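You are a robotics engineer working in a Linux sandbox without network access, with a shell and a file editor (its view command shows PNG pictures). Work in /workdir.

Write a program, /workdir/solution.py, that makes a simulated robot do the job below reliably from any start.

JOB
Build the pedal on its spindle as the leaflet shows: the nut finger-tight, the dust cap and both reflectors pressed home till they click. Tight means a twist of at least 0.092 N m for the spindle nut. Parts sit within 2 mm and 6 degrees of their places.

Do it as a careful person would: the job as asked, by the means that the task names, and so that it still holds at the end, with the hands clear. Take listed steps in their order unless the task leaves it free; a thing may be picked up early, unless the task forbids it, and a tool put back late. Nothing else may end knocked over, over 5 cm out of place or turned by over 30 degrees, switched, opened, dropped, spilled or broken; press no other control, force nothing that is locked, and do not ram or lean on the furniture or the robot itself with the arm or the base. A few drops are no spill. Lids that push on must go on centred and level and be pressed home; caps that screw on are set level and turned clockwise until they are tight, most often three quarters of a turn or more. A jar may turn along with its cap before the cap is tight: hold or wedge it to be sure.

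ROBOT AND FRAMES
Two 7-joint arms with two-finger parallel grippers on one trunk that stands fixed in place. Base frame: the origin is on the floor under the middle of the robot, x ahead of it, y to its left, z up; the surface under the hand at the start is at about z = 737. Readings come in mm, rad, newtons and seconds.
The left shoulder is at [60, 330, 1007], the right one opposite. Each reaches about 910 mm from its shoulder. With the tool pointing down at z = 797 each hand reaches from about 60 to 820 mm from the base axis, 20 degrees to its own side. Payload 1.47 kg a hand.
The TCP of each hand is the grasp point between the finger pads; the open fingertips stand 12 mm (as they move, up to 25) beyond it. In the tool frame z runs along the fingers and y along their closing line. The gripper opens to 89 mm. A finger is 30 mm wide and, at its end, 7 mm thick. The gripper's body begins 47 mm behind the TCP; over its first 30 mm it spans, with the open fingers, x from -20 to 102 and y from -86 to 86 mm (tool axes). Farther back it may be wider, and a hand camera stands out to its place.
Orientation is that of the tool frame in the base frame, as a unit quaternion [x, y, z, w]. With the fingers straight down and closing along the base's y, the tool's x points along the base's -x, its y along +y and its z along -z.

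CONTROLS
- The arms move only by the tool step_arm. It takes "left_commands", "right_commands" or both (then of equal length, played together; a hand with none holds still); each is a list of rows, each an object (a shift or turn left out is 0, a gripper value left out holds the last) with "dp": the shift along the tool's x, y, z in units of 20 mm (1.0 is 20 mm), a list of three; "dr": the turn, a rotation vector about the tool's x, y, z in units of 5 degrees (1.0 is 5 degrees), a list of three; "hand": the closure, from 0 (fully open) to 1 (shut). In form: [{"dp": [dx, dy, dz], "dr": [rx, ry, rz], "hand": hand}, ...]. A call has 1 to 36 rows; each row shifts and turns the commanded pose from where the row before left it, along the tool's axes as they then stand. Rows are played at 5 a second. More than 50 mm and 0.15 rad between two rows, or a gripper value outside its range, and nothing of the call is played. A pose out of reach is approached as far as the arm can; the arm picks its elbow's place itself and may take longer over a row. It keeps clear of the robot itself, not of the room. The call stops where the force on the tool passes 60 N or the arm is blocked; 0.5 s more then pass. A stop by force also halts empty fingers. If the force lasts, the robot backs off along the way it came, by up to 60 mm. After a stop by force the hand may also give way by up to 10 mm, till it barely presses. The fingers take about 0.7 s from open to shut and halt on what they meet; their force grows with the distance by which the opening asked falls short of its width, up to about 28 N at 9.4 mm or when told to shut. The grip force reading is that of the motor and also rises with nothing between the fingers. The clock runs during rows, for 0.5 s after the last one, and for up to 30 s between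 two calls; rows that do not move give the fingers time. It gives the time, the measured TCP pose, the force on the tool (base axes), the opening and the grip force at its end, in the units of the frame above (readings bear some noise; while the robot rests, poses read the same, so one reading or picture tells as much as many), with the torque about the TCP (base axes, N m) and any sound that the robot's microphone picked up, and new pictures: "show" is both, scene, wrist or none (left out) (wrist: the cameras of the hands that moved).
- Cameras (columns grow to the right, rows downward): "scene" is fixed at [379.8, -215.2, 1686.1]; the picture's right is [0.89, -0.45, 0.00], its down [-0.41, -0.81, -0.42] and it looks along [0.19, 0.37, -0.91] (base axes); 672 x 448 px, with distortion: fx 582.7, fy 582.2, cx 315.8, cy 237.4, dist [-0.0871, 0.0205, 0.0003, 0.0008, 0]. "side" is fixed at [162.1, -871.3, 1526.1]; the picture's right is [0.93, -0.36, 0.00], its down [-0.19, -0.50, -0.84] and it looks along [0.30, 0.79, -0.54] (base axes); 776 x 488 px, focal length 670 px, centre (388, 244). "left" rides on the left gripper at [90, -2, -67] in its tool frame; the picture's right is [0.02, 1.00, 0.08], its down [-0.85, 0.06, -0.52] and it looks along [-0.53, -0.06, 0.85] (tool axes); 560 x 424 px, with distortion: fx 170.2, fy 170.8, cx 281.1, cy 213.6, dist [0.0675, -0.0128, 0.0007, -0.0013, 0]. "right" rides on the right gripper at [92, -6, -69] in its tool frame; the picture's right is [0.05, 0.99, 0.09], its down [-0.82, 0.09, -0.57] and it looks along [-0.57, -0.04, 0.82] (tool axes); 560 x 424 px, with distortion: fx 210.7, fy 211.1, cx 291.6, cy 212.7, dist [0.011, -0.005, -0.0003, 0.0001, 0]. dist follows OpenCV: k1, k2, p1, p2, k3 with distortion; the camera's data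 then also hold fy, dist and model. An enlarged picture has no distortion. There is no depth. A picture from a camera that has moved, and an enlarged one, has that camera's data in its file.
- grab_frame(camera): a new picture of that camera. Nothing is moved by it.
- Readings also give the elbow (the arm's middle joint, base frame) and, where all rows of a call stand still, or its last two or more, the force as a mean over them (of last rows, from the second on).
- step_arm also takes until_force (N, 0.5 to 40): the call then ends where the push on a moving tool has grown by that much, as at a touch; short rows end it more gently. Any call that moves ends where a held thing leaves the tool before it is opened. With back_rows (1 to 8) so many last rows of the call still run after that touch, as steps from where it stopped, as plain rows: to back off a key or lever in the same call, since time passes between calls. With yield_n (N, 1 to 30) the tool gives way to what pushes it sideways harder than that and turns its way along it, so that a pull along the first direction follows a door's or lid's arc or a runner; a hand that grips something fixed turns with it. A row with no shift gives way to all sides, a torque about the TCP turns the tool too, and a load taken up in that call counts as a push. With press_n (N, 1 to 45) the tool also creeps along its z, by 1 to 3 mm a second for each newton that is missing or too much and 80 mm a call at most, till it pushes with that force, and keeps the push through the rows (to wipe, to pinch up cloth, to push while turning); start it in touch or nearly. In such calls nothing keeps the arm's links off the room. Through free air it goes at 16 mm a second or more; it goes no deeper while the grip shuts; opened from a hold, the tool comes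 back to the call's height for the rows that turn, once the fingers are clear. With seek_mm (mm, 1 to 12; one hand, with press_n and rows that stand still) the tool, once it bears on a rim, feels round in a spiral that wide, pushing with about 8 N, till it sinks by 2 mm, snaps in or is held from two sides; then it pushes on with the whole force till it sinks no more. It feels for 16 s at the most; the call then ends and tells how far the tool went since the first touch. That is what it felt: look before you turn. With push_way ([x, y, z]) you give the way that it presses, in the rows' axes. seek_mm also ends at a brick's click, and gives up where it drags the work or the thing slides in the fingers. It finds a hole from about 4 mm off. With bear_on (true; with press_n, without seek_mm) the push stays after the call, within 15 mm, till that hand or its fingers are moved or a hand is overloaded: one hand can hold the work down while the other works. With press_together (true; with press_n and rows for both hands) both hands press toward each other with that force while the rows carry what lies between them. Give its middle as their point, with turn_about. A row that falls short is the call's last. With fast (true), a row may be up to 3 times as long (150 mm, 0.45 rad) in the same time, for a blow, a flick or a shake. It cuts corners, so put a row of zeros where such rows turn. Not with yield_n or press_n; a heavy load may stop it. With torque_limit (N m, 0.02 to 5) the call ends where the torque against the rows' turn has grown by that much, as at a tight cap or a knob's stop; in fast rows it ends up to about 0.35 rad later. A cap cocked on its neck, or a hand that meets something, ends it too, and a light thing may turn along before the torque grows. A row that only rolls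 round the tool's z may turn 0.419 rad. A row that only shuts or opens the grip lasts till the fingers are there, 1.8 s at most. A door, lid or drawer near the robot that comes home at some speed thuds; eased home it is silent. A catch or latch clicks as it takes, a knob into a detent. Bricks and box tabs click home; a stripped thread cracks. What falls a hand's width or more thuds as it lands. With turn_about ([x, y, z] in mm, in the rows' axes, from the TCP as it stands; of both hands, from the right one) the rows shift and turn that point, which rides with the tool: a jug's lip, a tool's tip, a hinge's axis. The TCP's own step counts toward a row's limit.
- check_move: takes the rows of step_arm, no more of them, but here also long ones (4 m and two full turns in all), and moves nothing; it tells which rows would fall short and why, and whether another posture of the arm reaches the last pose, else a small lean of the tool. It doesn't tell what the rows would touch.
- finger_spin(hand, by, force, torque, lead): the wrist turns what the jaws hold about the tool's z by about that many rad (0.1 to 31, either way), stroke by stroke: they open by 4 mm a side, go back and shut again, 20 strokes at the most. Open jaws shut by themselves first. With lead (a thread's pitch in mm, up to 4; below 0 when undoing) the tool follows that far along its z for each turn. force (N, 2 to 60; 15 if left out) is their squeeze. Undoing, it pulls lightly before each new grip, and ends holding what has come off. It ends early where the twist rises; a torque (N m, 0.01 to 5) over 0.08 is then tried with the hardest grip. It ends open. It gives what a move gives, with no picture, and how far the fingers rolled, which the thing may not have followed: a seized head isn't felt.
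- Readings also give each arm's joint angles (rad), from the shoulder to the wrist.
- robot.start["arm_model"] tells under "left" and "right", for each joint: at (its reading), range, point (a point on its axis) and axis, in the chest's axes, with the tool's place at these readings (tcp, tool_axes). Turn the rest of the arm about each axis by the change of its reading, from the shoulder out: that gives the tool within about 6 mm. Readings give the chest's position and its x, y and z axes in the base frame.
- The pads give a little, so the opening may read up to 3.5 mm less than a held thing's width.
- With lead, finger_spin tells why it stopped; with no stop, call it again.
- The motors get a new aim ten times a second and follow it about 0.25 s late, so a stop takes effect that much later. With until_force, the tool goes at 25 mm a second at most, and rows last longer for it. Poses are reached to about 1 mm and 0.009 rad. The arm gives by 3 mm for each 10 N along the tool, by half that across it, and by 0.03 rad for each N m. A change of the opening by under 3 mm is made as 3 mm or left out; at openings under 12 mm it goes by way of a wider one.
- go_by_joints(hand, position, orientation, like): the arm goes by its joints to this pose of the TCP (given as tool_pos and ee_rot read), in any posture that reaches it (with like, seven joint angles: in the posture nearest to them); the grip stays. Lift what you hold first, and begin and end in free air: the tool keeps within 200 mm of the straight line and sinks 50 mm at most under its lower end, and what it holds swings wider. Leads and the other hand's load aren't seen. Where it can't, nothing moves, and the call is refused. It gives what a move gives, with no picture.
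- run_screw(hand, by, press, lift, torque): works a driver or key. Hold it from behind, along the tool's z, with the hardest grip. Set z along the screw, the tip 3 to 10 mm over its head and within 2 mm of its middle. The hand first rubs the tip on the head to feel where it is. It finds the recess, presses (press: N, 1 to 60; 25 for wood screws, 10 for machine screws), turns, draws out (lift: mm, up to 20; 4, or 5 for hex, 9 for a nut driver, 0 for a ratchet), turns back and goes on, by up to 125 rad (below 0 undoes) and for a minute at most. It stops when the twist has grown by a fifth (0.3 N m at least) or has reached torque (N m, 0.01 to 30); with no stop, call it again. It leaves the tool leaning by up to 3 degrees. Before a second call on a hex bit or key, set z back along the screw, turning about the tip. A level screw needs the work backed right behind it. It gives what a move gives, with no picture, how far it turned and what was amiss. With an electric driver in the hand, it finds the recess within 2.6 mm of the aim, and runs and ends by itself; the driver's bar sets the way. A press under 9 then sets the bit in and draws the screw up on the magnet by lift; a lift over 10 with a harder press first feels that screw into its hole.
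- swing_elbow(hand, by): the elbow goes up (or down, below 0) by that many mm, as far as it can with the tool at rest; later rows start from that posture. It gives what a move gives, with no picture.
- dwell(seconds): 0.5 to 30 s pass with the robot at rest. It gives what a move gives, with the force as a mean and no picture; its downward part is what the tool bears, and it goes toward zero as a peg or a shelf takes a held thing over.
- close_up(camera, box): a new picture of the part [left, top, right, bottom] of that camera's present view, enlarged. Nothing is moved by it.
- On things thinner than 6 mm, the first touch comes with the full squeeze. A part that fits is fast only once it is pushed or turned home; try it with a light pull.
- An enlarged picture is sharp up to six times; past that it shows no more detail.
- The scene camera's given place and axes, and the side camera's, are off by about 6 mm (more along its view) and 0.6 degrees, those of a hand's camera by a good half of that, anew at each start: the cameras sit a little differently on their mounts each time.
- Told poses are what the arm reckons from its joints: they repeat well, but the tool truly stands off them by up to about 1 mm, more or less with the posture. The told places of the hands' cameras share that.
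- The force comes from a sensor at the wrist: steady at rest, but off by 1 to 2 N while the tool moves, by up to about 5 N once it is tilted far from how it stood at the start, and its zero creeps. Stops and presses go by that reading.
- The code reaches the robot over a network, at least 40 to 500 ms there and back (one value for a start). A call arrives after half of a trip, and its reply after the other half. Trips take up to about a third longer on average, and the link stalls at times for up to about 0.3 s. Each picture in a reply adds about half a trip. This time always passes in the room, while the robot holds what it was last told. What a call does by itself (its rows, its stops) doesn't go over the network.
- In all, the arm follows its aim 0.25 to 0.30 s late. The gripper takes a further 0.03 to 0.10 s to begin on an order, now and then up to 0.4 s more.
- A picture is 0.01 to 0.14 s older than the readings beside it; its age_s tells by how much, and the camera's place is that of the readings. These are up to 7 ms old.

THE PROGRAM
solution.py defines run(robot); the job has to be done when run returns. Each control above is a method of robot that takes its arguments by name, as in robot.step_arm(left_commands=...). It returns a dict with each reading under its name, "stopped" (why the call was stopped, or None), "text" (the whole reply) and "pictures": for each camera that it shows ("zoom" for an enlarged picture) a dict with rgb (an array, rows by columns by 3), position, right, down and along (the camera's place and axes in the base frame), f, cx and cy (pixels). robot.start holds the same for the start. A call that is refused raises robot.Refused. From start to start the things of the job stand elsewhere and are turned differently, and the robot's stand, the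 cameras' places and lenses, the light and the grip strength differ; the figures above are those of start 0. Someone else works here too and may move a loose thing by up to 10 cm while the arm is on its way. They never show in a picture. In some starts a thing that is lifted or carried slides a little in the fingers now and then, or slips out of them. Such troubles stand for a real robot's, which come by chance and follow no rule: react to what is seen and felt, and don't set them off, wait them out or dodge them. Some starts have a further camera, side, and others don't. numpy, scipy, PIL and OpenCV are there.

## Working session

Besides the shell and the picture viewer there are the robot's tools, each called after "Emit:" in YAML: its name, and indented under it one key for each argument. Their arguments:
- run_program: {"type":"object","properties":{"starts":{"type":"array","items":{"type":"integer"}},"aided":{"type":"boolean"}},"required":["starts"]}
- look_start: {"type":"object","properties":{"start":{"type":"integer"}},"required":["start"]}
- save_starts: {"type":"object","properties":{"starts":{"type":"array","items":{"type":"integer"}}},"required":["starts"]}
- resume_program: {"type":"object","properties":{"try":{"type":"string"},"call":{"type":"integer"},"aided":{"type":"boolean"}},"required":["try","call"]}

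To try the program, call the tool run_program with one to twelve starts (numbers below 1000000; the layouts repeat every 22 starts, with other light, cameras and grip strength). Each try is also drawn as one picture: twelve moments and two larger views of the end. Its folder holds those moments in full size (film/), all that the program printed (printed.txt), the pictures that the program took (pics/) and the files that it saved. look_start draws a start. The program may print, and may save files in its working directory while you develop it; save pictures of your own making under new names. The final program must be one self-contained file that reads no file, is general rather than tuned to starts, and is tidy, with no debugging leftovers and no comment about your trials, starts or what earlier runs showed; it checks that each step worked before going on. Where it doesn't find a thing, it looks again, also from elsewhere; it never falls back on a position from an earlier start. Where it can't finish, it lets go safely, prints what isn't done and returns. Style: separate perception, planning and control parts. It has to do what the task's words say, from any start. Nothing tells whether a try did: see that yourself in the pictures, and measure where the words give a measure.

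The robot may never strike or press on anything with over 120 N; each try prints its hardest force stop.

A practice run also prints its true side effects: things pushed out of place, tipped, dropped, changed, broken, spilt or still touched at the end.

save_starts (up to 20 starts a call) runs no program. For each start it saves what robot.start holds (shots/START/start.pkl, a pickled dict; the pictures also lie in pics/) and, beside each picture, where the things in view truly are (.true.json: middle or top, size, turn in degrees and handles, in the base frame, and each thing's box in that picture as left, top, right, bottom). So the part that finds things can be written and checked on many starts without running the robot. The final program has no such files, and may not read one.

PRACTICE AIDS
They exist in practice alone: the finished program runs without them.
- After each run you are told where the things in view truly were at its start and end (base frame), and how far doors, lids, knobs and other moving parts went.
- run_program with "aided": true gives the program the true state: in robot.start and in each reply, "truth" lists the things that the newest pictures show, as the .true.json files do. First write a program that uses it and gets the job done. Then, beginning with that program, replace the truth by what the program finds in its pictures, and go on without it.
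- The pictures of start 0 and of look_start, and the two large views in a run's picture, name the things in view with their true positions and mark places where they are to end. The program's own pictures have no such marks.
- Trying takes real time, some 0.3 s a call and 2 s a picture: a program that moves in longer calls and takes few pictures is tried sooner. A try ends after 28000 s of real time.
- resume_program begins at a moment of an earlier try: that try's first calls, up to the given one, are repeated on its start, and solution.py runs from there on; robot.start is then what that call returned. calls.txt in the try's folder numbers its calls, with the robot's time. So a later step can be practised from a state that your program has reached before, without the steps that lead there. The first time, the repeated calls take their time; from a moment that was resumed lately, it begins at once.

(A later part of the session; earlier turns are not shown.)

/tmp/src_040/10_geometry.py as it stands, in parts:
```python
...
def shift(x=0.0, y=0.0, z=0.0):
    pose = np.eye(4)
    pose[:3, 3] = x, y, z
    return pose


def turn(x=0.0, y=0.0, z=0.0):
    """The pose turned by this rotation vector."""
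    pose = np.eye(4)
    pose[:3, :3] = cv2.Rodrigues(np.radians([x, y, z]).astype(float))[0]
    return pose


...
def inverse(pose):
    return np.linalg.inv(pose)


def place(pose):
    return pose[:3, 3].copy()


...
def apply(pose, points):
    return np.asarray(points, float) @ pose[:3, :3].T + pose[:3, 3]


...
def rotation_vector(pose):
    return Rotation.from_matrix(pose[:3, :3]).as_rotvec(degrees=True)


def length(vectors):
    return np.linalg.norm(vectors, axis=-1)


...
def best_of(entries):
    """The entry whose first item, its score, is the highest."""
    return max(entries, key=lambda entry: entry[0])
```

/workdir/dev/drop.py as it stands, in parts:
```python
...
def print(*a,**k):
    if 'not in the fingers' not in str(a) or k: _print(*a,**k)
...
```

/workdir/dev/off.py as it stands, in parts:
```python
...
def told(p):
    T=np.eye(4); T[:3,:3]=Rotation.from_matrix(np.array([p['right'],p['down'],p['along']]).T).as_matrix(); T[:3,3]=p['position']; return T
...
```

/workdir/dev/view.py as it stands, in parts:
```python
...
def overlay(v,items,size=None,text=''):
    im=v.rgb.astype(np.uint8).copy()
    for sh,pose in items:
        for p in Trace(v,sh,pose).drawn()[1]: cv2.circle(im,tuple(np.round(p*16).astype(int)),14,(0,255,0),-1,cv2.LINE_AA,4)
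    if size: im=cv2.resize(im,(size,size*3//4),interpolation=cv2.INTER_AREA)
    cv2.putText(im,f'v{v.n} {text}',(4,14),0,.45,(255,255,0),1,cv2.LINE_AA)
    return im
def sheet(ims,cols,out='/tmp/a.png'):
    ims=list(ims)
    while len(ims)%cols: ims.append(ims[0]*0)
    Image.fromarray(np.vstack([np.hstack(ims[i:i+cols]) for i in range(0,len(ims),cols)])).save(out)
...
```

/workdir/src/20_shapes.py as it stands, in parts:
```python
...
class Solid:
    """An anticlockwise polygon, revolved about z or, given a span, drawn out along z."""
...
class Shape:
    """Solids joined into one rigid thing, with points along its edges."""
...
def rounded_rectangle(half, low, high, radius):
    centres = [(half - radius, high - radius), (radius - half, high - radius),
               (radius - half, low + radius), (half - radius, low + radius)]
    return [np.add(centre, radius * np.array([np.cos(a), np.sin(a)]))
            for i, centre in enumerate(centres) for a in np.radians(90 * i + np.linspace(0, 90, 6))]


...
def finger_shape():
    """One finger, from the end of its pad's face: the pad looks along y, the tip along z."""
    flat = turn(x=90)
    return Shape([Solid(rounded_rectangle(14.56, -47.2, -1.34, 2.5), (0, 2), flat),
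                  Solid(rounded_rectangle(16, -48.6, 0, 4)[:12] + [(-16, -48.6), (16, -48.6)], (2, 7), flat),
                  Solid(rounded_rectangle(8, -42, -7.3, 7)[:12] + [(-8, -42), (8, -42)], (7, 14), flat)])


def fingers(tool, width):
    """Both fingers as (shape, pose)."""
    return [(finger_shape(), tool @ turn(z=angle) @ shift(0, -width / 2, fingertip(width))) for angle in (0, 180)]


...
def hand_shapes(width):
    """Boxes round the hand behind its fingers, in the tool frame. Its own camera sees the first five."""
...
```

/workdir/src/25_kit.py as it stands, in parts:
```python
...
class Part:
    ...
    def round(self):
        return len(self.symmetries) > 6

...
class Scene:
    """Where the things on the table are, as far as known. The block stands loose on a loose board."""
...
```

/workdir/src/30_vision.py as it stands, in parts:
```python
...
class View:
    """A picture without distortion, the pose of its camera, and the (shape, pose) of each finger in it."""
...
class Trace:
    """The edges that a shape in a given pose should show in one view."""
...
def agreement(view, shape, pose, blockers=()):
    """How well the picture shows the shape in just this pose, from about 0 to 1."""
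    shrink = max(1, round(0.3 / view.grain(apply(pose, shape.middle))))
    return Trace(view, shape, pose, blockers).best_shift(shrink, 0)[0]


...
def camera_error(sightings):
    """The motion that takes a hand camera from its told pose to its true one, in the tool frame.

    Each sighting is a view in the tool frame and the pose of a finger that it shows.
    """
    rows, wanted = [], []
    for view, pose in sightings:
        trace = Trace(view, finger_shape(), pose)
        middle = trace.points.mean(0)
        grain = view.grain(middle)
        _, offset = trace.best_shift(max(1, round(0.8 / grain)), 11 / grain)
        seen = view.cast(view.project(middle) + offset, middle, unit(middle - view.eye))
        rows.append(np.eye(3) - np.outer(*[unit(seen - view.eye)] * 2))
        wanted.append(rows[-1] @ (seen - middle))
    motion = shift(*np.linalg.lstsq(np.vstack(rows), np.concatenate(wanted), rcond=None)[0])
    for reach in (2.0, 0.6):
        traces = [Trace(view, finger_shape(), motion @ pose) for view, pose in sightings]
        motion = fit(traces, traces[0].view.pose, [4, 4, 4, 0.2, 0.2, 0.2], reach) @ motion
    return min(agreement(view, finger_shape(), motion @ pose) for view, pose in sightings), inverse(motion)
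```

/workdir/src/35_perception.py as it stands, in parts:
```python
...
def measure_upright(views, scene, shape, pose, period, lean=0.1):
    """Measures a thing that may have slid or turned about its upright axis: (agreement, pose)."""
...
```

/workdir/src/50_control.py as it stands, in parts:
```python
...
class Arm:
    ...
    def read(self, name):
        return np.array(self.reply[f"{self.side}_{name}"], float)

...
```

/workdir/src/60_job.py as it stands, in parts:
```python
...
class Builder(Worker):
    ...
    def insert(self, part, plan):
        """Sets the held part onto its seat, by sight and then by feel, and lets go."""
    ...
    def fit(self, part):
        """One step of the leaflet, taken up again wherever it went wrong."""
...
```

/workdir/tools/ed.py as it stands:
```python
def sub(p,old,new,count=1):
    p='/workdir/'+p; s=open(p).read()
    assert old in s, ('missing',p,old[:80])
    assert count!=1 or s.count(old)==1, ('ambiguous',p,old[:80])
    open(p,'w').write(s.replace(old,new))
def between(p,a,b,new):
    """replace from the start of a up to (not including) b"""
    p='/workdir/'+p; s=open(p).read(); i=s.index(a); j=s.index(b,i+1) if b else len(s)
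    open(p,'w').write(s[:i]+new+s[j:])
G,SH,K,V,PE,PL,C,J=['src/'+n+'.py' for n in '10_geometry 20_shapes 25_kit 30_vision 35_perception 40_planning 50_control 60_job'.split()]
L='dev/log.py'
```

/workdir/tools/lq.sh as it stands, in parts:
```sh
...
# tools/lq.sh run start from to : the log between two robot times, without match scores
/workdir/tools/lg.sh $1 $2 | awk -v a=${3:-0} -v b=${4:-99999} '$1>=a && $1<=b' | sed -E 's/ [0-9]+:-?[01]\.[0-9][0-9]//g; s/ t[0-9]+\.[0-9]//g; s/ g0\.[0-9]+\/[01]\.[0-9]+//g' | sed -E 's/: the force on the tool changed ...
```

```bash
cd /workdir && cat src/20_shapes.py
```

```text
# ---------------------------------------------------------------------------------------------
# Shapes
# ---------------------------------------------------------------------------------------------

PEGS = np.array([(-55, -145), (-55, 145), (15, 145)], float)
SPINDLE_TIP = 133.0
THREAD = [(4, 123.9), (4, 131.94), (2.95, SPINDLE_TIP), (0, SPINDLE_TIP)]


class Solid:
    """An anticlockwise polygon, revolved about z or, given a span, drawn out along z."""

    def __init__(self, polygon, span=None, at=np.eye(4), rounding=0.0):
        self.polygon, self.span, self.at, self.rounding = np.array(polygon, float), span, at, rounding
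        self.back = inverse(at)
        self.cell = max(0.05, np.ptp(self.polygon, axis=0).max() / 1000)
        self.corner = self.polygon.min(0) - 4 * self.cell
        cells = np.round((self.polygon - self.corner) / self.cell).astype(np.int32)
        self.grid = np.zeros(cells.max(0)[::-1] + 4, np.uint8)
        cv2.fillPoly(self.grid, [cells], 1)

    def scaled(self, scale):
        return Solid(self.polygon * scale, self.span and tuple(np.multiply(self.span, scale)),
                     placed(self.at, place(self.at) * scale), self.rounding * scale)

    def contains(self, points):
        x, y, z = np.moveaxis(apply(self.back, points), -1, 0)
        u, v = (x, y) if self.span else (np.hypot(x, y), z)
        col = np.clip((u - self.corner[0]) / self.cell + 0.5, 0, self.grid.shape[1] - 1).astype(int)
        row = np.clip((v - self.corner[1]) / self.cell + 0.5, 0, self.grid.shape[0] - 1).astype(int)
        inside = self.grid[row, col] > 0
        return inside & (z > self.span[0]) & (z < self.span[1]) if self.span else inside

    def cloud(self, spacing):
        """Points that fill the solid."""
        low, high = self.polygon.min(0), self.polygon.max(0)
        limits = [*zip(low, high), self.span] if self.span else [(-high[0], high[0])] * 2 + [(low[1], high[1])]
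        axes = [np.linspace(a + 0.1, b - 0.1, int((b - a) / spacing) + 2) for a, b in limits]
        points = apply(self.at, np.stack(np.meshgrid(*axes), -1).reshape(-1, 3))
        return points[self.contains(points)]

    def segments(self):
        """Straight edges as (start, end, normal of one face, normal of the other, is drawn)."""
        ends = np.roll(self.polygon, -1, 0)
        normals = unit((ends - self.polygon)[:, ::-1] * [1, -1])
        for a, b, normal, before in zip(self.polygon, ends, normals, np.roll(normals, 1, 0)):
            if self.span:
                low, high = self.span
                yield [*a, low], [*b, low], [*normal, 0], -UP, True
                yield [*a, high], [*b, high], [*normal, 0], UP, True
                yield [*a, low], [*a, high], [*normal, 0], [*before, 0], normal @ before < 0.8
                continue
            step = np.pi / 24
            for phi in np.arange(48) * step:
                def spun(point, offset):
                    return point[0] * np.cos(phi + offset), point[0] * np.sin(phi + offset), point[1]
                if a[0] > 0:
                    outer = a[0] / np.cos(step / 2), a[1]
                    yield spun(outer, -step / 2), spun(outer, step / 2), spun(normal, 0), spun(before, 0), True
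                if normal[0] > 0.1:
                    yield spun(a, 0), spun(b, 0), spun(normal, -step / 2), spun(normal, step / 2), False


class Shape:
    """Solids joined into one rigid thing, with points along its edges."""

    def __init__(self, solids, spacing=2.0):
        self.solids, self.spacing = solids, spacing
        rows = []
        for solid in solids:
            own = []
            for a, b, first, second, drawn in solid.segments():
                a, b = np.array(a), np.array(b)
                count = int(np.ceil(length(b - a) / spacing))
                own += [[*a + (b - a) * (i + 0.5) / count, *b - a, *first, *second, drawn, solid.rounding]
                        for i in range(count)]
            own = np.array(own)
            own[:, :12] = (own[:, :12].reshape(-1, 4, 3) @ solid.at[:3, :3].T).reshape(-1, 12)
            own[:, :3] += place(solid.at)
            point, first, second = own[:, :3], own[:, 6:9], own[:, 9:12]
            probes = np.array([point + 0.3 * first - 0.15 * second, point + 0.3 * second - 0.15 * first])
            covered = np.zeros(len(own), bool)
            for other in solids:
                if other is not solid:
                    covered |= other.contains(probes).any(0)
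            own[solid.contains(probes).any(0), 13] = 0  # hollow edges are sharp
            rows.append(own[~covered])
        rows = np.vstack(rows)
        self.points, self.tangents = rows[:, :3], unit(rows[:, 3:6])
        self.first, self.second = rows[:, 6:9], rows[:, 9:12]
        self.drawn, self.rounding = rows[:, 12] > 0, rows[:, 13:]
        self.low, self.high = self.points.min(0), self.points.max(0)
        self.middle = (self.low + self.high) / 2
        self.radius = length(self.points - self.middle).max()

    def scaled(self, scale):
        return Shape([solid.scaled(scale) for solid in self.solids], self.spacing)

    def cloud(self):
        """Points in and on the shape, for judging clearances."""
        return np.vstack([self.points] + [solid.cloud(self.spacing) for solid in self.solids])

    def contains(self, points):
        return np.any([solid.contains(points) for solid in self.solids], axis=0)

    def hides(self, points, eye):
        """Which points this shape hides from the eye; both are given in its own frame."""
        way = unit(eye - points)
        along = dot(self.middle - points, way)
        chord = np.sqrt(np.maximum(self.radius ** 2 - length(self.middle - points) ** 2 + along ** 2, 0))
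        near, far = np.maximum(along - chord, 0.2), np.minimum(along + chord, length(eye - points))
        crossing = far > near
        steps = near[crossing, None] + (far - near)[crossing, None] * np.linspace(0, 1, 28) ** 1.7
        hidden = np.zeros(len(points), bool)
        hidden[crossing] = self.contains(points[crossing, None] + steps[..., None] * way[crossing, None]).any(1)
        return hidden

    def outline(self, eye):
        """The edges that show from the eye: points, tangents and which of them are contours."""
        front = [dot(normal, eye - self.points) > 0 for normal in (self.first, self.second)]
        contour = front[0] != front[1]
        shown = np.flatnonzero(contour | (self.drawn & front[0]))
        outward = unit(self.first + self.second)
        shown = shown[~self.hides(self.points[shown] + 0.15 * outward[shown], eye)]
        points, tangents, outward, contour = self.points[shown], self.tangents[shown], outward[shown], contour[shown]
        across = unit(np.cross(tangents, eye - points))
        across *= np.sign(dot(across, outward))[:, None]
        inset = outward / dot(outward, self.first[shown])[:, None] - np.where(contour[:, None], across, outward)
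        return points - self.rounding[shown] * inset, tangents, contour


def box(x, y, z, **options):
    """A cuboid; each extent is a pair, or a number for the same on both sides."""
    x, y, z = [(-e, e) if np.isscalar(e) else tuple(sorted(e)) for e in (x, y, z)]
    return Solid([(x[0], y[0]), (x[1], y[0]), (x[1], y[1]), (x[0], y[1])], z, **options)


def hexagon(flats):
    return [flats / np.sqrt(3) * np.array([np.cos(a), np.sin(a)]) for a in np.arange(6) * np.pi / 3]


def rounded_rectangle(half, low, high, radius):
    centres = [(half - radius, high - radius), (radius - half, high - radius),
               (radius - half, low + radius), (half - radius, low + radius)]
    return [np.add(centre, radius * np.array([np.cos(a), np.sin(a)]))
            for i, centre in enumerate(centres) for a in np.radians(90 * i + np.linspace(0, 90, 6))]


def disc(radius, low, high, **options):
    return Solid([(0, low), (radius, low), (radius, high), (0, high)], **options)


def ring_shape(outer, inner, height, bands=()):
    """A ring with broken edges; the bands are the radii where the colour of its faces changes."""
    face = [inner + 0.52, *bands, outer - 0.43]
    return Shape([Solid([(inner, 0.52), *[(r, 0) for r in face], (outer, 0.43), (outer, height - 0.43),
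                         *[(r, height) for r in face[::-1]], (inner, height - 0.52)])])


def nut_shape():
    flats = [Solid([(5.2, -3), (6.53, -3.77), (6.53, 3.77), (5.2, 3)], (0.3, 8.75), turn(z=30 + 60 * i))
             for i in range(6)]
    return Shape([Solid([(4.09, 0.5), (4.59, 0), (6.55, 0), (6.55, 9.05), (4.59, 9.05), (4.09, 8.55)])] + flats, 1.0)


def cap_shape():
    return Shape([Solid([(14.2, 0), (16.27, 0), (16.27, 15.56), (15.05, 18.64), (0, 21), (0, 15.5), (14, 15.5)])])


def body_shape():
    """The pedal body stands along z; its wings reach out along x, each ending in a slot."""
    solids = [Solid([(13.2, 0), (15.97, 0), (15.97, 9.04), (13.58, 9.04), (13.58, 70.15), (15.95, 70.15),
                     (15.95, 77), (13.7, 77), (13.7, 81.7), (13.1, 82.3), (11.83, 82.3), (11.33, 81.8),
                     (11.33, 75.05), (7.95, 75.05), (7.95, 9), (12.3, 9), (12.3, 1)])]
    for k in (-1, 1):
        solids += [box((9 * k, 34.2 * k), 8.9, (12.2, 21), rounding=0.9),
                   box((9 * k, 34.2 * k), 8.9, (61.15, 70.07), rounding=0.9),
                   box((34.2 * k, 39.15 * k), 11, (12.2, 70.07), rounding=0.7),
                   box((39.15 * k, 46.3 * k), 11, (12.2, 17.9), rounding=0.7)]
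        for j in (-1, 1):
            solids += [box((39.15 * k, 46.3 * k), (6.92 * j, 11 * j), (17.9, 70.07), rounding=0.7),
                       box((44.76 * k, 46.3 * k), (5.14 * j, 6.92 * j), (17.9, 68), rounding=0.3)]
    return Shape(solids)


@functools.cache
def block_shape():
    return Shape([box(50, 50, (0, 27), rounding=1.9), Solid(hexagon(15), (27, 36.8)),
                  Solid([(0, 36.8), (11, 36.8), (11, 39.5), (5.98, 39.5), (5.98, 55.1), (3.95, 102), *THREAD])])


def thread_shape():
    return Shape([Solid([(0, THREAD[0][1]), *THREAD])], 0.5)


def fitting_shapes():
    """The pegs, the stand and the holders on the board, whose origin is where the block is set out."""
    pegs = [[disc(9, 0, 8, at=shift(*peg)), disc(3, 8, 14, at=shift(*peg))] for peg in PEGS]
    holders = [[box(12, 8, (0, 14), at=shift(105, y))] for y in (-105, -150)]
    return [Shape(solids) for solids in pegs + [[disc(11.5, 0, 6, at=shift(105, 115))]] + holders]


def board_shape():
    return Shape([box((-100, 160), 190, (-12, 0))])


def leaflet_shape():
    """The largest sheet: it faces along -x and leans back from its foot on the y axis."""
    return Shape([box((-6, -5), 220, (0, 335), at=turn(y=35))])


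def fingertip(width):
    """How far the fingers reach beyond the TCP at this opening."""
    return np.interp(width, [0, 5, 13, 24, 32, 45, 60, 75, 89], [24.2, 24.5, 24.9, 24.9, 24.5, 23.3, 20.9, 17.1, 12.05])


@functools.cache
def finger_shape():
    """One finger, from the end of its pad's face: the pad looks along y, the tip along z."""
    flat = turn(x=90)
    return Shape([Solid(rounded_rectangle(14.56, -47.2, -1.34, 2.5), (0, 2), flat),
                  Solid(rounded_rectangle(16, -48.6, 0, 4)[:12] + [(-16, -48.6), (16, -48.6)], (2, 7), flat),
                  Solid(rounded_rectangle(8, -42, -7.3, 7)[:12] + [(-8, -42), (8, -42)], (7, 14), flat)])


def fingers(tool, width):
    """Both fingers as (shape, pose)."""
    return [(finger_shape(), tool @ turn(z=angle) @ shift(0, -width / 2, fingertip(width))) for angle in (0, 180)]


@functools.cache
def hand_shapes(width):
    """Boxes round the hand behind its fingers, in the tool frame. Its own camera sees the first five."""
    tip, half, boxes = fingertip(width), width / 2, []
    for k in (-1, 1):  # the fingers' links
        boxes += [box(14, (k * half, k * (half + 23)), (-60, tip - 40)),
                  box(12, (k * (half + 20), k * min(half + 56, 86)), (-100, tip - 58))]
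    boxes += [box((-21, 32), 62, (-110, -46.5)),  # palm
              box((-62, 45), 50, (-110, -90)),
              box((72, 112), 22, (-105, -52)),  # camera
              box((32, 72), 14, (-110, -88))]  # its bracket
    return [Shape([solid], 22.0) for solid in boxes]


@functools.cache
def hand_points(width):
    """Points that stand for the fingers, and points for the rest of the hand, in the tool frame."""
    plate = rounded_rectangle(16, -48, 0, 4)[:12] + list(itertools.product((-6, 0, 6), (0,)))
    plate += list(itertools.product(np.linspace(-16, 16, 6), np.linspace(-11, -46, 6)))
    back = [(0, -7.3)] + list(itertools.product((-7, 0, 7), np.linspace(-11, -39, 5)))
    finger = [(x, y, z) for x, z in plate for y in (0, -7)] + [(x, -14, z) for x, z in back]
    return (np.vstack([apply(pose, finger) for _, pose in fingers(np.eye(4), width)]),
            np.vstack([shape.solids[0].cloud(shape.spacing) for shape in hand_shapes(width)]))
```

```bash
cd /workdir && cat > dev/calcheck.py <<'EOF'
exec(open('/workdir/dev/view.py').read().split("if __name__")[0])
import multiprocessing as mp
def load(f):
    d=pickle.load(open(f,'rb'))
    d['S']=[[(View(p,d['told']),pose) for p,pose in s] for s in d['sight']]
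    return d
def height(d,err):
    sc=Scene(d['block'],d['scale']); vs=[]
    for p,t in zip(d['views'],d['tools']):
        bl=fingers(t,d['width'])+[(s,t) for s in hand_shapes(round(d['width']))[:5]]
        vs.append(View(p,t@err@d['told'],bl))
    s,p=measure_upright(vs,sc,sc.block_shape,sc.block,90)
    return p[2,3]-d['z0'], p[:2,3]-np.array(d['xy'])
def show(d,sc,err):
    m=inverse(d['told'])@err@d['told']   # in the camera's axes
    h,xy=height(d,err)
    return f'{sc:.2f} dz {h:+.1f} xy {xy.round(1)} t {place(m).round(1)} r {rotation_vector(m).round(2)}'
def job(f):
    d=load(f); out=[]
    for s in d['S'][:1]:
        t=time.process_time(); sc,err=camera_error(s); out.append(show(d,sc,err)+f' {time.process_time()-t:.1f}s')
    return f[-26:],out
if __name__=='__main__':
    with mp.Pool(2) as p:
        for f,o in p.imap(job,sorted(glob.glob('/workdir/runs/068_*/cal_*.pkl'))): print(f,*o)
EOF
time python3 dev/calcheck.py
```

```text
/068_start114/cal_left.pkl 0.37 dz +3.3 xy [-0.7 -0.4] t [-2.5 -0.9  5.9] r [ 0.08 -0.11 -0.12] 1.1s
068_start114/cal_right.pkl 0.53 dz -0.5 xy [ 0.7 -0.1] t [-3.8 -2.3  0.7] r [-0.07  0.29  0.06] 1.1s
/068_start166/cal_left.pkl 0.37 dz +4.7 xy [-0.6 -0.1] t [0.5 3.5 5.8] r [-0.   -0.46  0.06] 1.1s
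068_start166/cal_right.pkl 0.52 dz +1.0 xy [0.5 0.4] t [-0.   1.   1.3] r [-0.02  0.19  0.02] 1.1s
/068_start176/cal_left.pkl 0.37 dz +3.9 xy [-0.6  0.1] t [ 2.9 -1.2  3. ] r [ 0.19 -0.02 -0.09] 1.1s
068_start176/cal_right.pkl 0.53 dz -0.3 xy [0. 0.] t [ 2.  -0.6  1. ] r [-0.11  0.14  0.09] 1.1s
/068_start191/cal_left.pkl 0.54 dz +0.6 xy [-1.   0.2] t [-3.2 -1.1  1.4] r [-0.03  0.01 -0.2 ] 1.1s
068_start191/cal_right.pkl 0.41 dz -1.8 xy [-0.1 -1.7] t [ 0.6 -3.3 -7.1] r [-0.14 -0.3  -0.14] 1.1s
/068_start217/cal_left.pkl 0.51 dz -1.3 xy [ 0.8 -0.1] t [-0.8  0.8 -1.8] r [ 0.17 -0.09 -0.39] 1.0s
068_start217/cal_right.pkl 0.44 dz +2.4 xy [-0.5 -0.5] t [-5.9 -1.7  2.7] r [ 0.36 -0.09 -0.05] 1.0s
/068_start239/cal_left.pkl 0.39 dz +3.3 xy [0.4 1.3] t [0.8 0.4 5.8] r [ 0.17 -0.04 -0.38] 1.0s
068_start239/cal_right.pkl 0.57 dz -0.5 xy [0.7 1.1] t [-0.9 -4.9 -6.7] r [ 0.12 -0.34  0.07] 1.0s
/068_start241/cal_left.pkl 0.48 dz +2.2 xy [-0.1  1.3] t [1.2 1.5 5. ] r [-0.01 -0.23  0.11] 1.0s
068_start241/cal_right.pkl 0.55 dz -0.4 xy [-0.8 -0.1] t [ 0.8 -1.   1. ] r [-0.02 -0.18  0.21] 1.1s
/068_start244/cal_left.pkl 0.35 dz -3.8 xy [-0.3 -0.1] t [ 2.1  0.  -8.1] r [ 0.06 -0.1   0.18] 1.0s
068_start244/cal_right.pkl 0.37 dz +2.1 xy [-1.3 -0.4] t [-3.2 -0.9  2.5] r [0.08 0.02 0.07] 1.0s
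real	0m8.984s
user	0m17.017s
sys	0m0.238s
```

```bash
cd /workdir && cat > /tmp/c1.py <<'EOF'
exec(open('/workdir/dev/calcheck.py').read().split("if __name__=='__main__':\n    with")[0])
ims=[]
for f in ('166/cal_left','244/cal_left'):
    d=load(f'/workdir/runs/068_start{f}.pkl'); s=d['S'][0]
    sc,err=camera_error(s); m=inverse(err)
    for v,p in s[:1]+s[2:]:
        v.n=0
        items=[(finger_shape(),m@q) for w,q in s if np.array_equal(w.rgb,v.rgb)]
        ims.append(overlay(v,items,560,f"{f} {[round(agreement(v,sh,q),2) for sh,q in items]}"))
sheet(ims,3)
EOF
python3 /tmp/c1.py
```

```text
(no output)
```

View /tmp/a.png

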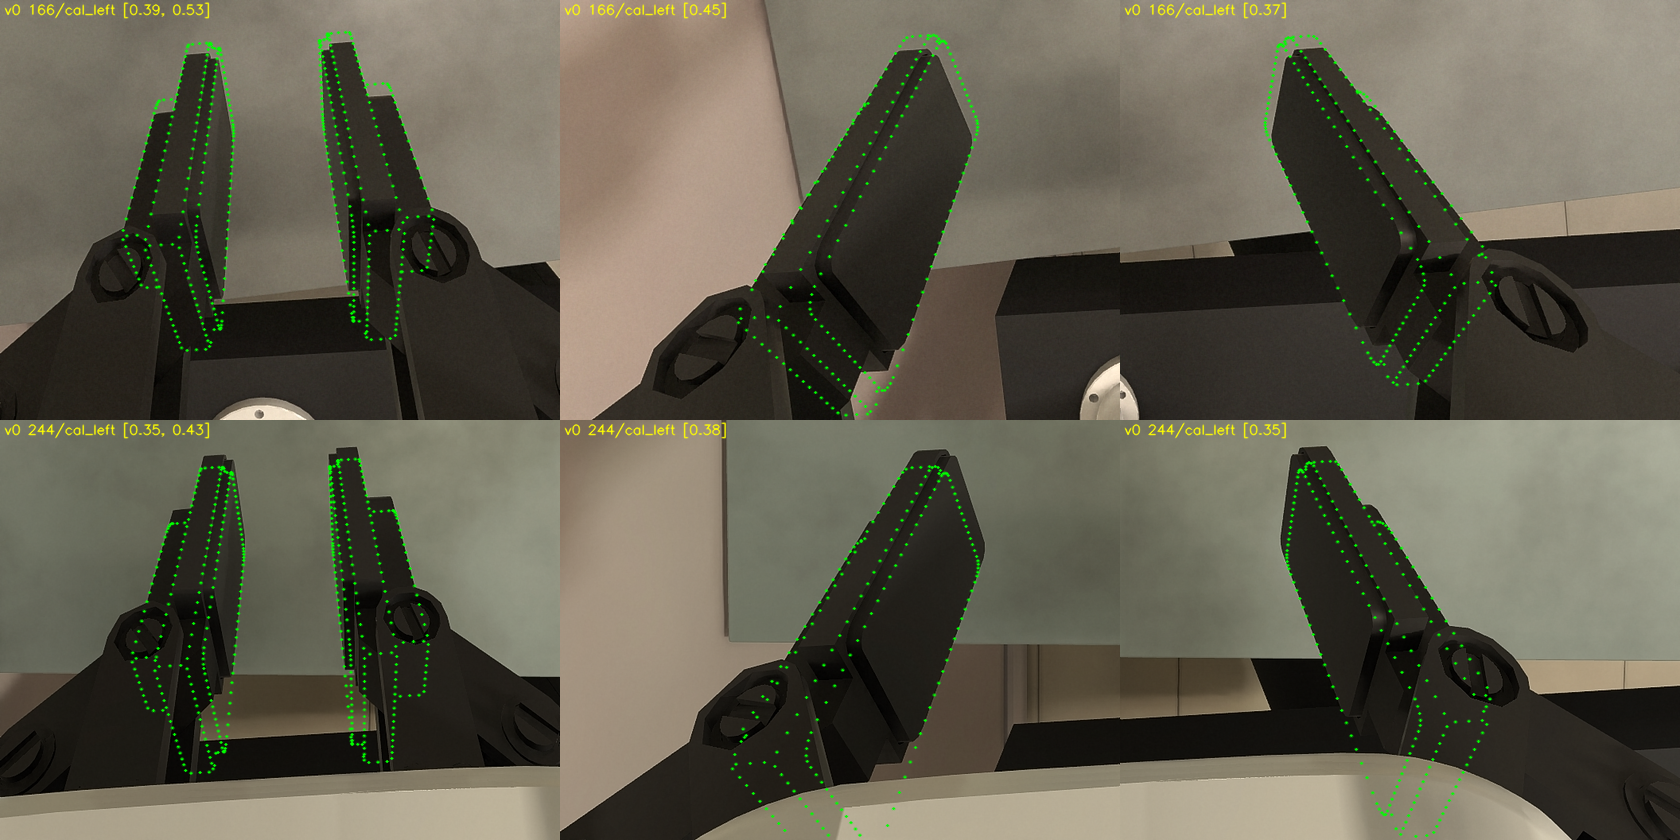

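```bash
cd /workdir && python3 - <<'EOF'
import sys; sys.path.insert(0,'/workdir/tools')
from ed import *
sub(V,'''    motion = shift(*np.linalg.lstsq(np.vstack(rows), np.concatenate(wanted), rcond=None)[0])
    for reach in (2.0, 0.6):
        traces = [Trace(view, finger_shape(), motion @ pose) for view, pose in sightings]
        motion = fit(traces, traces[0].view.pose, [4, 4, 4, 0.2, 0.2, 0.2], reach) @ motion
    return min(agreement(view, finger_shape(), motion @ pose) for view, pose in sightings), inverse(motion)
''','''    rough = shift(*np.linalg.lstsq(np.vstack(rows), np.concatenate(wanted), rcond=None)[0])

    def fitted(motion):
        for reach in (2.0, 0.6):
            traces = [Trace(view, finger_shape(), motion @ pose) for view, pose in sightings]
            motion = fit(traces, traces[0].view.pose, [4, 4, 4, 0.2, 0.2, 0.2], reach) @ motion
        return np.mean([agreement(view, finger_shape(), motion @ pose) for view, pose in sightings]), inverse(motion)

    return best_of(fitted(shift(z=along) @ rough) for along in range(-6, 7, 2))  # long edges fit anywhere lengthwise
''')
EOF
time python3 dev/calcheck.py
```

```text
/068_start114/cal_left.pkl 0.59 dz +0.3 xy [ 0.1 -0.8] t [-2.5 -2.4  8.3] r [ 0.17 -0.13 -0.12] 1.8s
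068_start114/cal_right.pkl 0.56 dz -0.5 xy [ 0.7 -0.1] t [-3.8 -2.3  0.7] r [-0.07  0.29  0.06] 1.9s
/068_start166/cal_left.pkl 0.57 dz +0.8 xy [-0.4 -0.3] t [0.4 1.5 9.4] r [-0.13 -0.43  0.06] 1.9s
068_start166/cal_right.pkl 0.55 dz +1.0 xy [0.5 0.4] t [-0.   1.   1.3] r [-0.02  0.19  0.02] 1.9s
/068_start176/cal_left.pkl 0.55 dz +1.2 xy [ 0.1 -0.1] t [ 2.8 -2.7  5.2] r [ 0.25 -0.05 -0.13] 1.9s
068_start176/cal_right.pkl 0.55 dz -0.3 xy [0. 0.] t [ 2.  -0.6  1. ] r [-0.11  0.14  0.09] 1.9s
/068_start191/cal_left.pkl 0.56 dz +0.6 xy [-1.   0.2] t [-3.2 -1.1  1.4] r [-0.03  0.01 -0.2 ] 2.0s
068_start191/cal_right.pkl 0.55 dz -0.4 xy [-0.4 -1.8] t [ 0.6 -2.5 -8.2] r [-0.13 -0.34 -0.12] 2.0s
/068_start217/cal_left.pkl 0.54 dz -0.9 xy [ 1.1 -0.4] t [-0.9  1.2 -2.2] r [ 0.29 -0.05 -0.35] 2.0s
068_start217/cal_right.pkl 0.62 dz -0.4 xy [0.1 0.2] t [-5.9 -3.   5. ] r [ 0.47 -0.15 -0.09] 2.0s
/068_start239/cal_left.pkl 0.55 dz +0.7 xy [0.9 1.1] t [ 0.7 -1.1  7.9] r [ 0.18 -0.06 -0.37] 1.9s
068_start239/cal_right.pkl 0.58 dz -0.1 xy [0.5 1.1] t [-0.9 -4.7 -7. ] r [ 0.11 -0.37  0.04] 1.8s
/068_start241/cal_left.pkl 0.53 dz +0.7 xy [-0.2  0.9] t [1.1 0.6 6.2] r [-0.09 -0.14  0.18] 1.7s
068_start241/cal_right.pkl 0.56 dz -0.4 xy [-0.8 -0.1] t [ 0.8 -1.   1. ] r [-0.02 -0.18  0.21] 1.7s
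/068_start244/cal_left.pkl 0.52 dz +0.6 xy [-0.9  0.2] t [  2.2   2.1 -12.2] r [ 0.09 -0.09  0.16] 1.8s
068_start244/cal_right.pkl 0.55 dz -0.2 xy [-0.9 -0.1] t [-3.2 -2.   4.6] r [ 0.11 -0.    0.06] 1.8s
real	0m15.626s
user	0m30.280s
sys	0m0.217s
```

```bash
cd /workdir && cat > dev/calrange.py <<'EOF'
exec(open('/workdir/dev/calcheck.py').read().split("if __name__=='__main__':\n    with")[0])
def job(a):
    i,f=a; d=load(f); rng=np.random.default_rng(i)
    sc,err=camera_error(d['S'][0]); true=err@d['told']; out=[]
    for k in range(9):
        t=rng.normal(0,1,3)*[4,4,9]; told=true@shift(*-t)
        s=[(View(p,told),pose) for p,pose in d['sight'][k%3]]
        sc,e=camera_error(s); m=e@told@inverse(true)
        miss=apply(m,[0,0,20])-[0,0,20]
        out.append((length(miss),sc,t,miss))
    return f[-26:],out
if __name__=='__main__':
    n=bad=0
    with mp.Pool(2) as p:
        for f,o in p.imap(job,enumerate(sorted(glob.glob('/workdir/runs/068_*/cal_*.pkl')))):
            print(f,np.round([x[0] for x in o],1), round(min(x[1] for x in o),2))
            for x in o:
                n+=1
                if x[0]>0.8: bad+=1; print('     ',round(x[1],2),x[2],x[3])
    print(bad,n)
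EOF
time python3 dev/calrange.py
```

```text
/068_start114/cal_left.pkl [0.2 0.3 0.1 0.2 3.6 0.2 0.2 0.3 0.2] 0.23
      0.23 [ -9.3   -0.88 -11.21] [-2.29  1.56  2.33]
068_start114/cal_right.pkl [0.  0.3 0.5 0.  0.4 0.7 0.  0.4 2.4] 0.27
      0.27 [-10.84  -7.56  -1.57] [-1.62  1.09  1.4 ]
/068_start166/cal_left.pkl [0.  3.6 0.3 0.  0.4 0.3 0.6 0.4 2.9] 0.21
      0.21 [-9.77  7.2  10.3 ] [2.42 1.23 2.43]
      0.21 [-4.04  3.13 18.51] [ 2.89 -0.18 -0.49]
068_start166/cal_right.pkl [0.5 0.4 4.2 4.  0.3 0.3 0.  0.3 0.1] 0.19
      0.26 [-8.08 -0.93 -7.79] [-2.21  1.56  3.18]
      0.19 [13.29  0.9  -3.17] [-1.61 -1.99  3.01]
/068_start176/cal_left.pkl [0.1 0.3 1.8 0.5 0.4 1.2 0.5 0.3 0.4] 0.32
      0.32 [ -2.49   0.59 -14.47] [-1.76  0.23  0.43]
      0.46 [ 9.01 -7.66  9.92] [-0.81 -0.22  0.87]
068_start176/cal_right.pkl [0.4 0.1 0.  3.  0.6 1.9 1.  0.1 0.8] 0.3
      0.3 [  6.54   1.09 -11.1 ] [-2.41 -1.01  1.52]
      0.31 [ -6.93  -0.33 -10.47] [-1.76  0.59 -0.03]
      0.56 [-2.52 -1.95 -6.42] [0.   0.01 1.03]
/068_start191/cal_left.pkl [4.5 0.1 0.2 0.1 0.1 0.2 0.  0.1 0.2] 0.21
      0.21 [  4.21   7.11 -22.98] [-3.09 -1.45  3.01]
068_start191/cal_right.pkl [ 0.   0.1  0.   0.   0.1  0.   6.9  0.1 11.1] 0.14
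      0.18 [ -7.6   -5.16 -16.58] [-4.67  1.89  4.72]
      0.14 [  0.63  -0.75 -22.65] [-8.15 -0.59  7.52]
/068_start217/cal_left.pkl [3.2 0.3 0.3 0.3 0.3 0.3 0.1 0.3 0.3] 0.21
      0.21 [ -6.95  -5.35 -12.25] [-2.4   1.6   1.39]
068_start217/cal_right.pkl [0.1 0.4 0.4 0.1 0.4 0.5 0.1 1.7 0.5] 0.41
      0.41 [ 0.74 -6.09 21.09] [ 1.22  0.15 -1.24]
/068_start239/cal_left.pkl [0.8 0.9 1.2 0.8 0.9 6.8 1.  1.6 0.8] 0.23
      0.55 [ 1.07 -0.99  1.14] [-0.07 -0.01  0.92]
      0.57 [3.37 3.43 4.28] [ 0.04 -0.01  1.18]
      0.55 [-1.38 -0.21 -8.75] [-0.04 -0.01  0.91]
      0.23 [ -4.54   1.22 -16.67] [-3.79  1.48  5.41]
      0.55 [-0.71  1.7  -8.87] [-0.03 -0.01  0.99]
      0.56 [-4.45 -3.04  5.83] [-0.08 -0.01  1.61]
068_start239/cal_right.pkl [0.1 0.1 1.1 0.1 0.2 0.2 0.1 0.1 0.2] 0.57
      0.6 [ 2.28 -0.22  6.72] [ 0.11  0.03 -1.12]
/068_start241/cal_left.pkl [0.  0.5 0.1 0.  3.1 0.1 0.  0.1 0.1] 0.23
      0.23 [-7.64  0.59 -8.16] [-2.12  1.21  1.86]
068_start241/cal_right.pkl [0.  0.1 0.  0.  0.1 6.5 0.  0.1 0. ] 0.2
      0.2 [ -1.98  -1.47 -16.26] [-4.2   0.8   4.85]
/068_start244/cal_left.pkl [0.1 0.  8.8 0.5 0.1 0.2 0.  0.1 8.8] 0.51
      0.54 [0.13 2.05 9.21] [ 0.14  0.01 -8.77]
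      0.54 [1.66 0.61 5.21] [ 0.14  0.01 -8.77]
068_start244/cal_right.pkl [0.  0.4 0.3 0.1 0.4 0.  0.1 0.4 0. ] 0.55
27 144
real	0m58.652s
user	1m54.684s
sys	0m0.621s
```

```bash
cd /workdir && cat > /tmp/c1.py <<'EOF'
exec(open('/workdir/dev/calcheck.py').read().split("if __name__=='__main__':\n    with")[0])
ims=[]
for f,k in (('244/cal_left',2),('244/cal_left',0)):
    d=load(f'/workdir/runs/068_start{f}.pkl'); s=d['S'][k]
    sc,err=camera_error(s); m=inverse(err); print(sc,place(m),[place(p) for v,p in s])
    for v,p in s[:1]+s[2:]:
        v.n=0
        items=[(finger_shape(),m@q) for w,q in s if np.array_equal(w.rgb,v.rgb)]
        ims.append(overlay(v,items,480,f"{f} {[round(agreement(v,sh,q),2) for sh,q in items]}"))
sheet(ims,3)
EOF
python3 /tmp/c1.py
```

```text
0.5245863795280457 [-3.75 -1.78 11.98] [array([  0.  , -12.2 ,  24.88]), array([ 0.  , 12.2 , 24.88]), array([  0.  , -44.45,  12.09]), array([ 0.  , 44.45, 12.09])]
0.5234086960554123 [-3.63 -1.78 11.79] [array([  0.  , -11.75,  24.9 ]), array([ 0.  , 11.75, 24.9 ]), array([  0.  , -44.45,  12.09]), array([ 0.  , 44.45, 12.09])]
```

View /tmp/a.png

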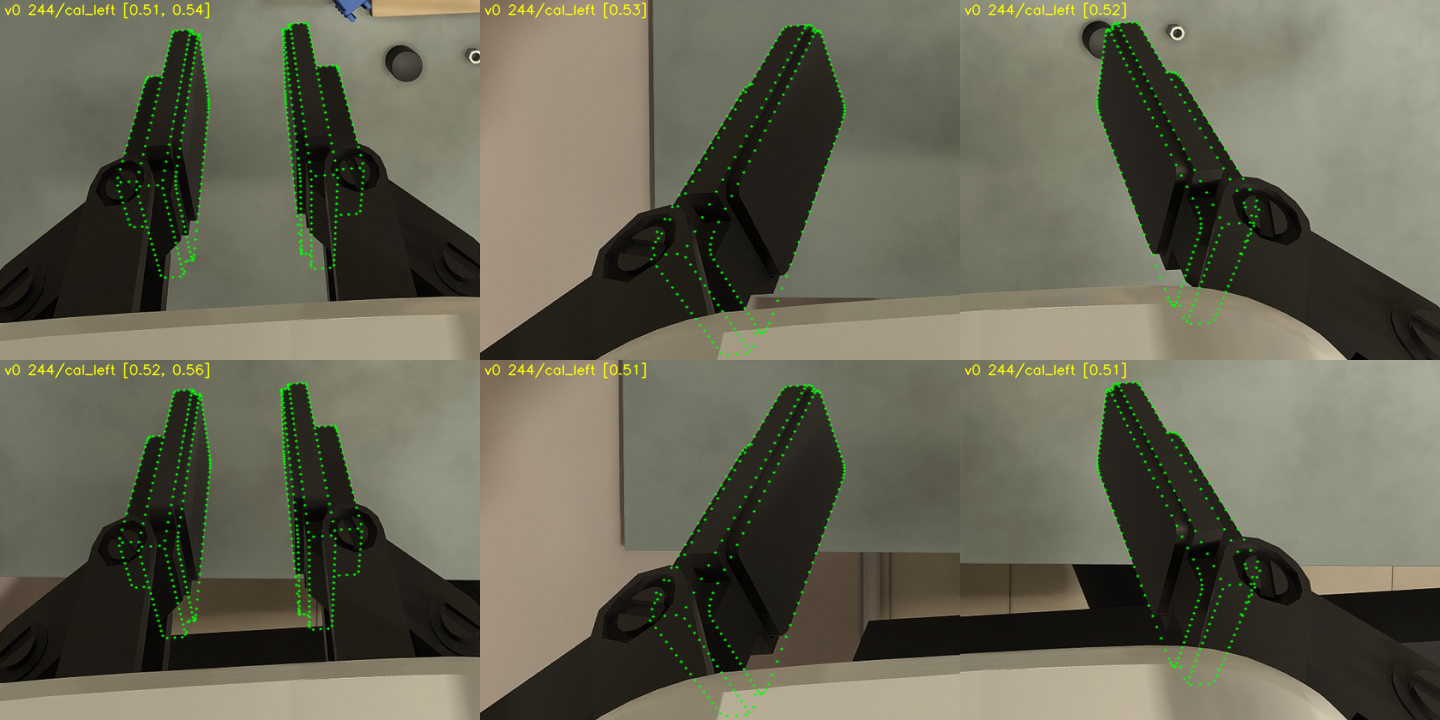

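```bash
cd /workdir && cat > /tmp/c2.py <<'EOF'
exec(open('/workdir/dev/calcheck.py').read().split("if __name__=='__main__':\n    with")[0])
def fs(L):
    flat = turn(x=90)
    return Shape([Solid(rounded_rectangle(14.56, -L, -1.34, 2.5), (0, 2), flat),
                  Solid(rounded_rectangle(16, -L-1.4, 0, 4)[:12] + [(-16, -L-1.4), (16, -L-1.4)], (2, 7), flat),
                  Solid(rounded_rectangle(8, -42, -7.3, 7)[:12] + [(-8, -42), (8, -42)], (7, 14), flat)])
Ls=np.arange(34,56,.5); SH=[fs(L) for L in Ls]
def job(f):
    d=load(f); s=d['S'][0]; sc,err=camera_error(s); m=inverse(err)
    a=[np.mean([agreement(v,sh,m@p) for v,p in s]) for sh in SH]
    return f[-26:],Ls[np.argmax(a)],round(max(a),2),round(np.median(a),2)
with mp.Pool(2) as p:
    for r in p.imap(job,sorted(glob.glob('/workdir/runs/068_*/cal_*.pkl'))): print(*r)
EOF
python3 /tmp/c2.py
```

```text
/068_start114/cal_left.pkl 38.5 0.67 0.6
068_start114/cal_right.pkl 38.5 0.67 0.55
/068_start166/cal_left.pkl 38.5 0.68 0.58
068_start166/cal_right.pkl 38.5 0.65 0.55
/068_start176/cal_left.pkl 39.0 0.66 0.57
068_start176/cal_right.pkl 38.5 0.66 0.56
/068_start191/cal_left.pkl 38.5 0.68 0.56
068_start191/cal_right.pkl 38.5 0.68 0.55
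/068_start217/cal_left.pkl 39.0 0.65 0.54
068_start217/cal_right.pkl 38.5 0.69 0.63
/068_start239/cal_left.pkl 39.0 0.64 0.55
068_start239/cal_right.pkl 38.5 0.69 0.58
/068_start241/cal_left.pkl 38.5 0.68 0.56
068_start241/cal_right.pkl 38.5 0.69 0.57
/068_start244/cal_left.pkl 38.5 0.67 0.54
068_start244/cal_right.pkl 38.5 0.67 0.57
```

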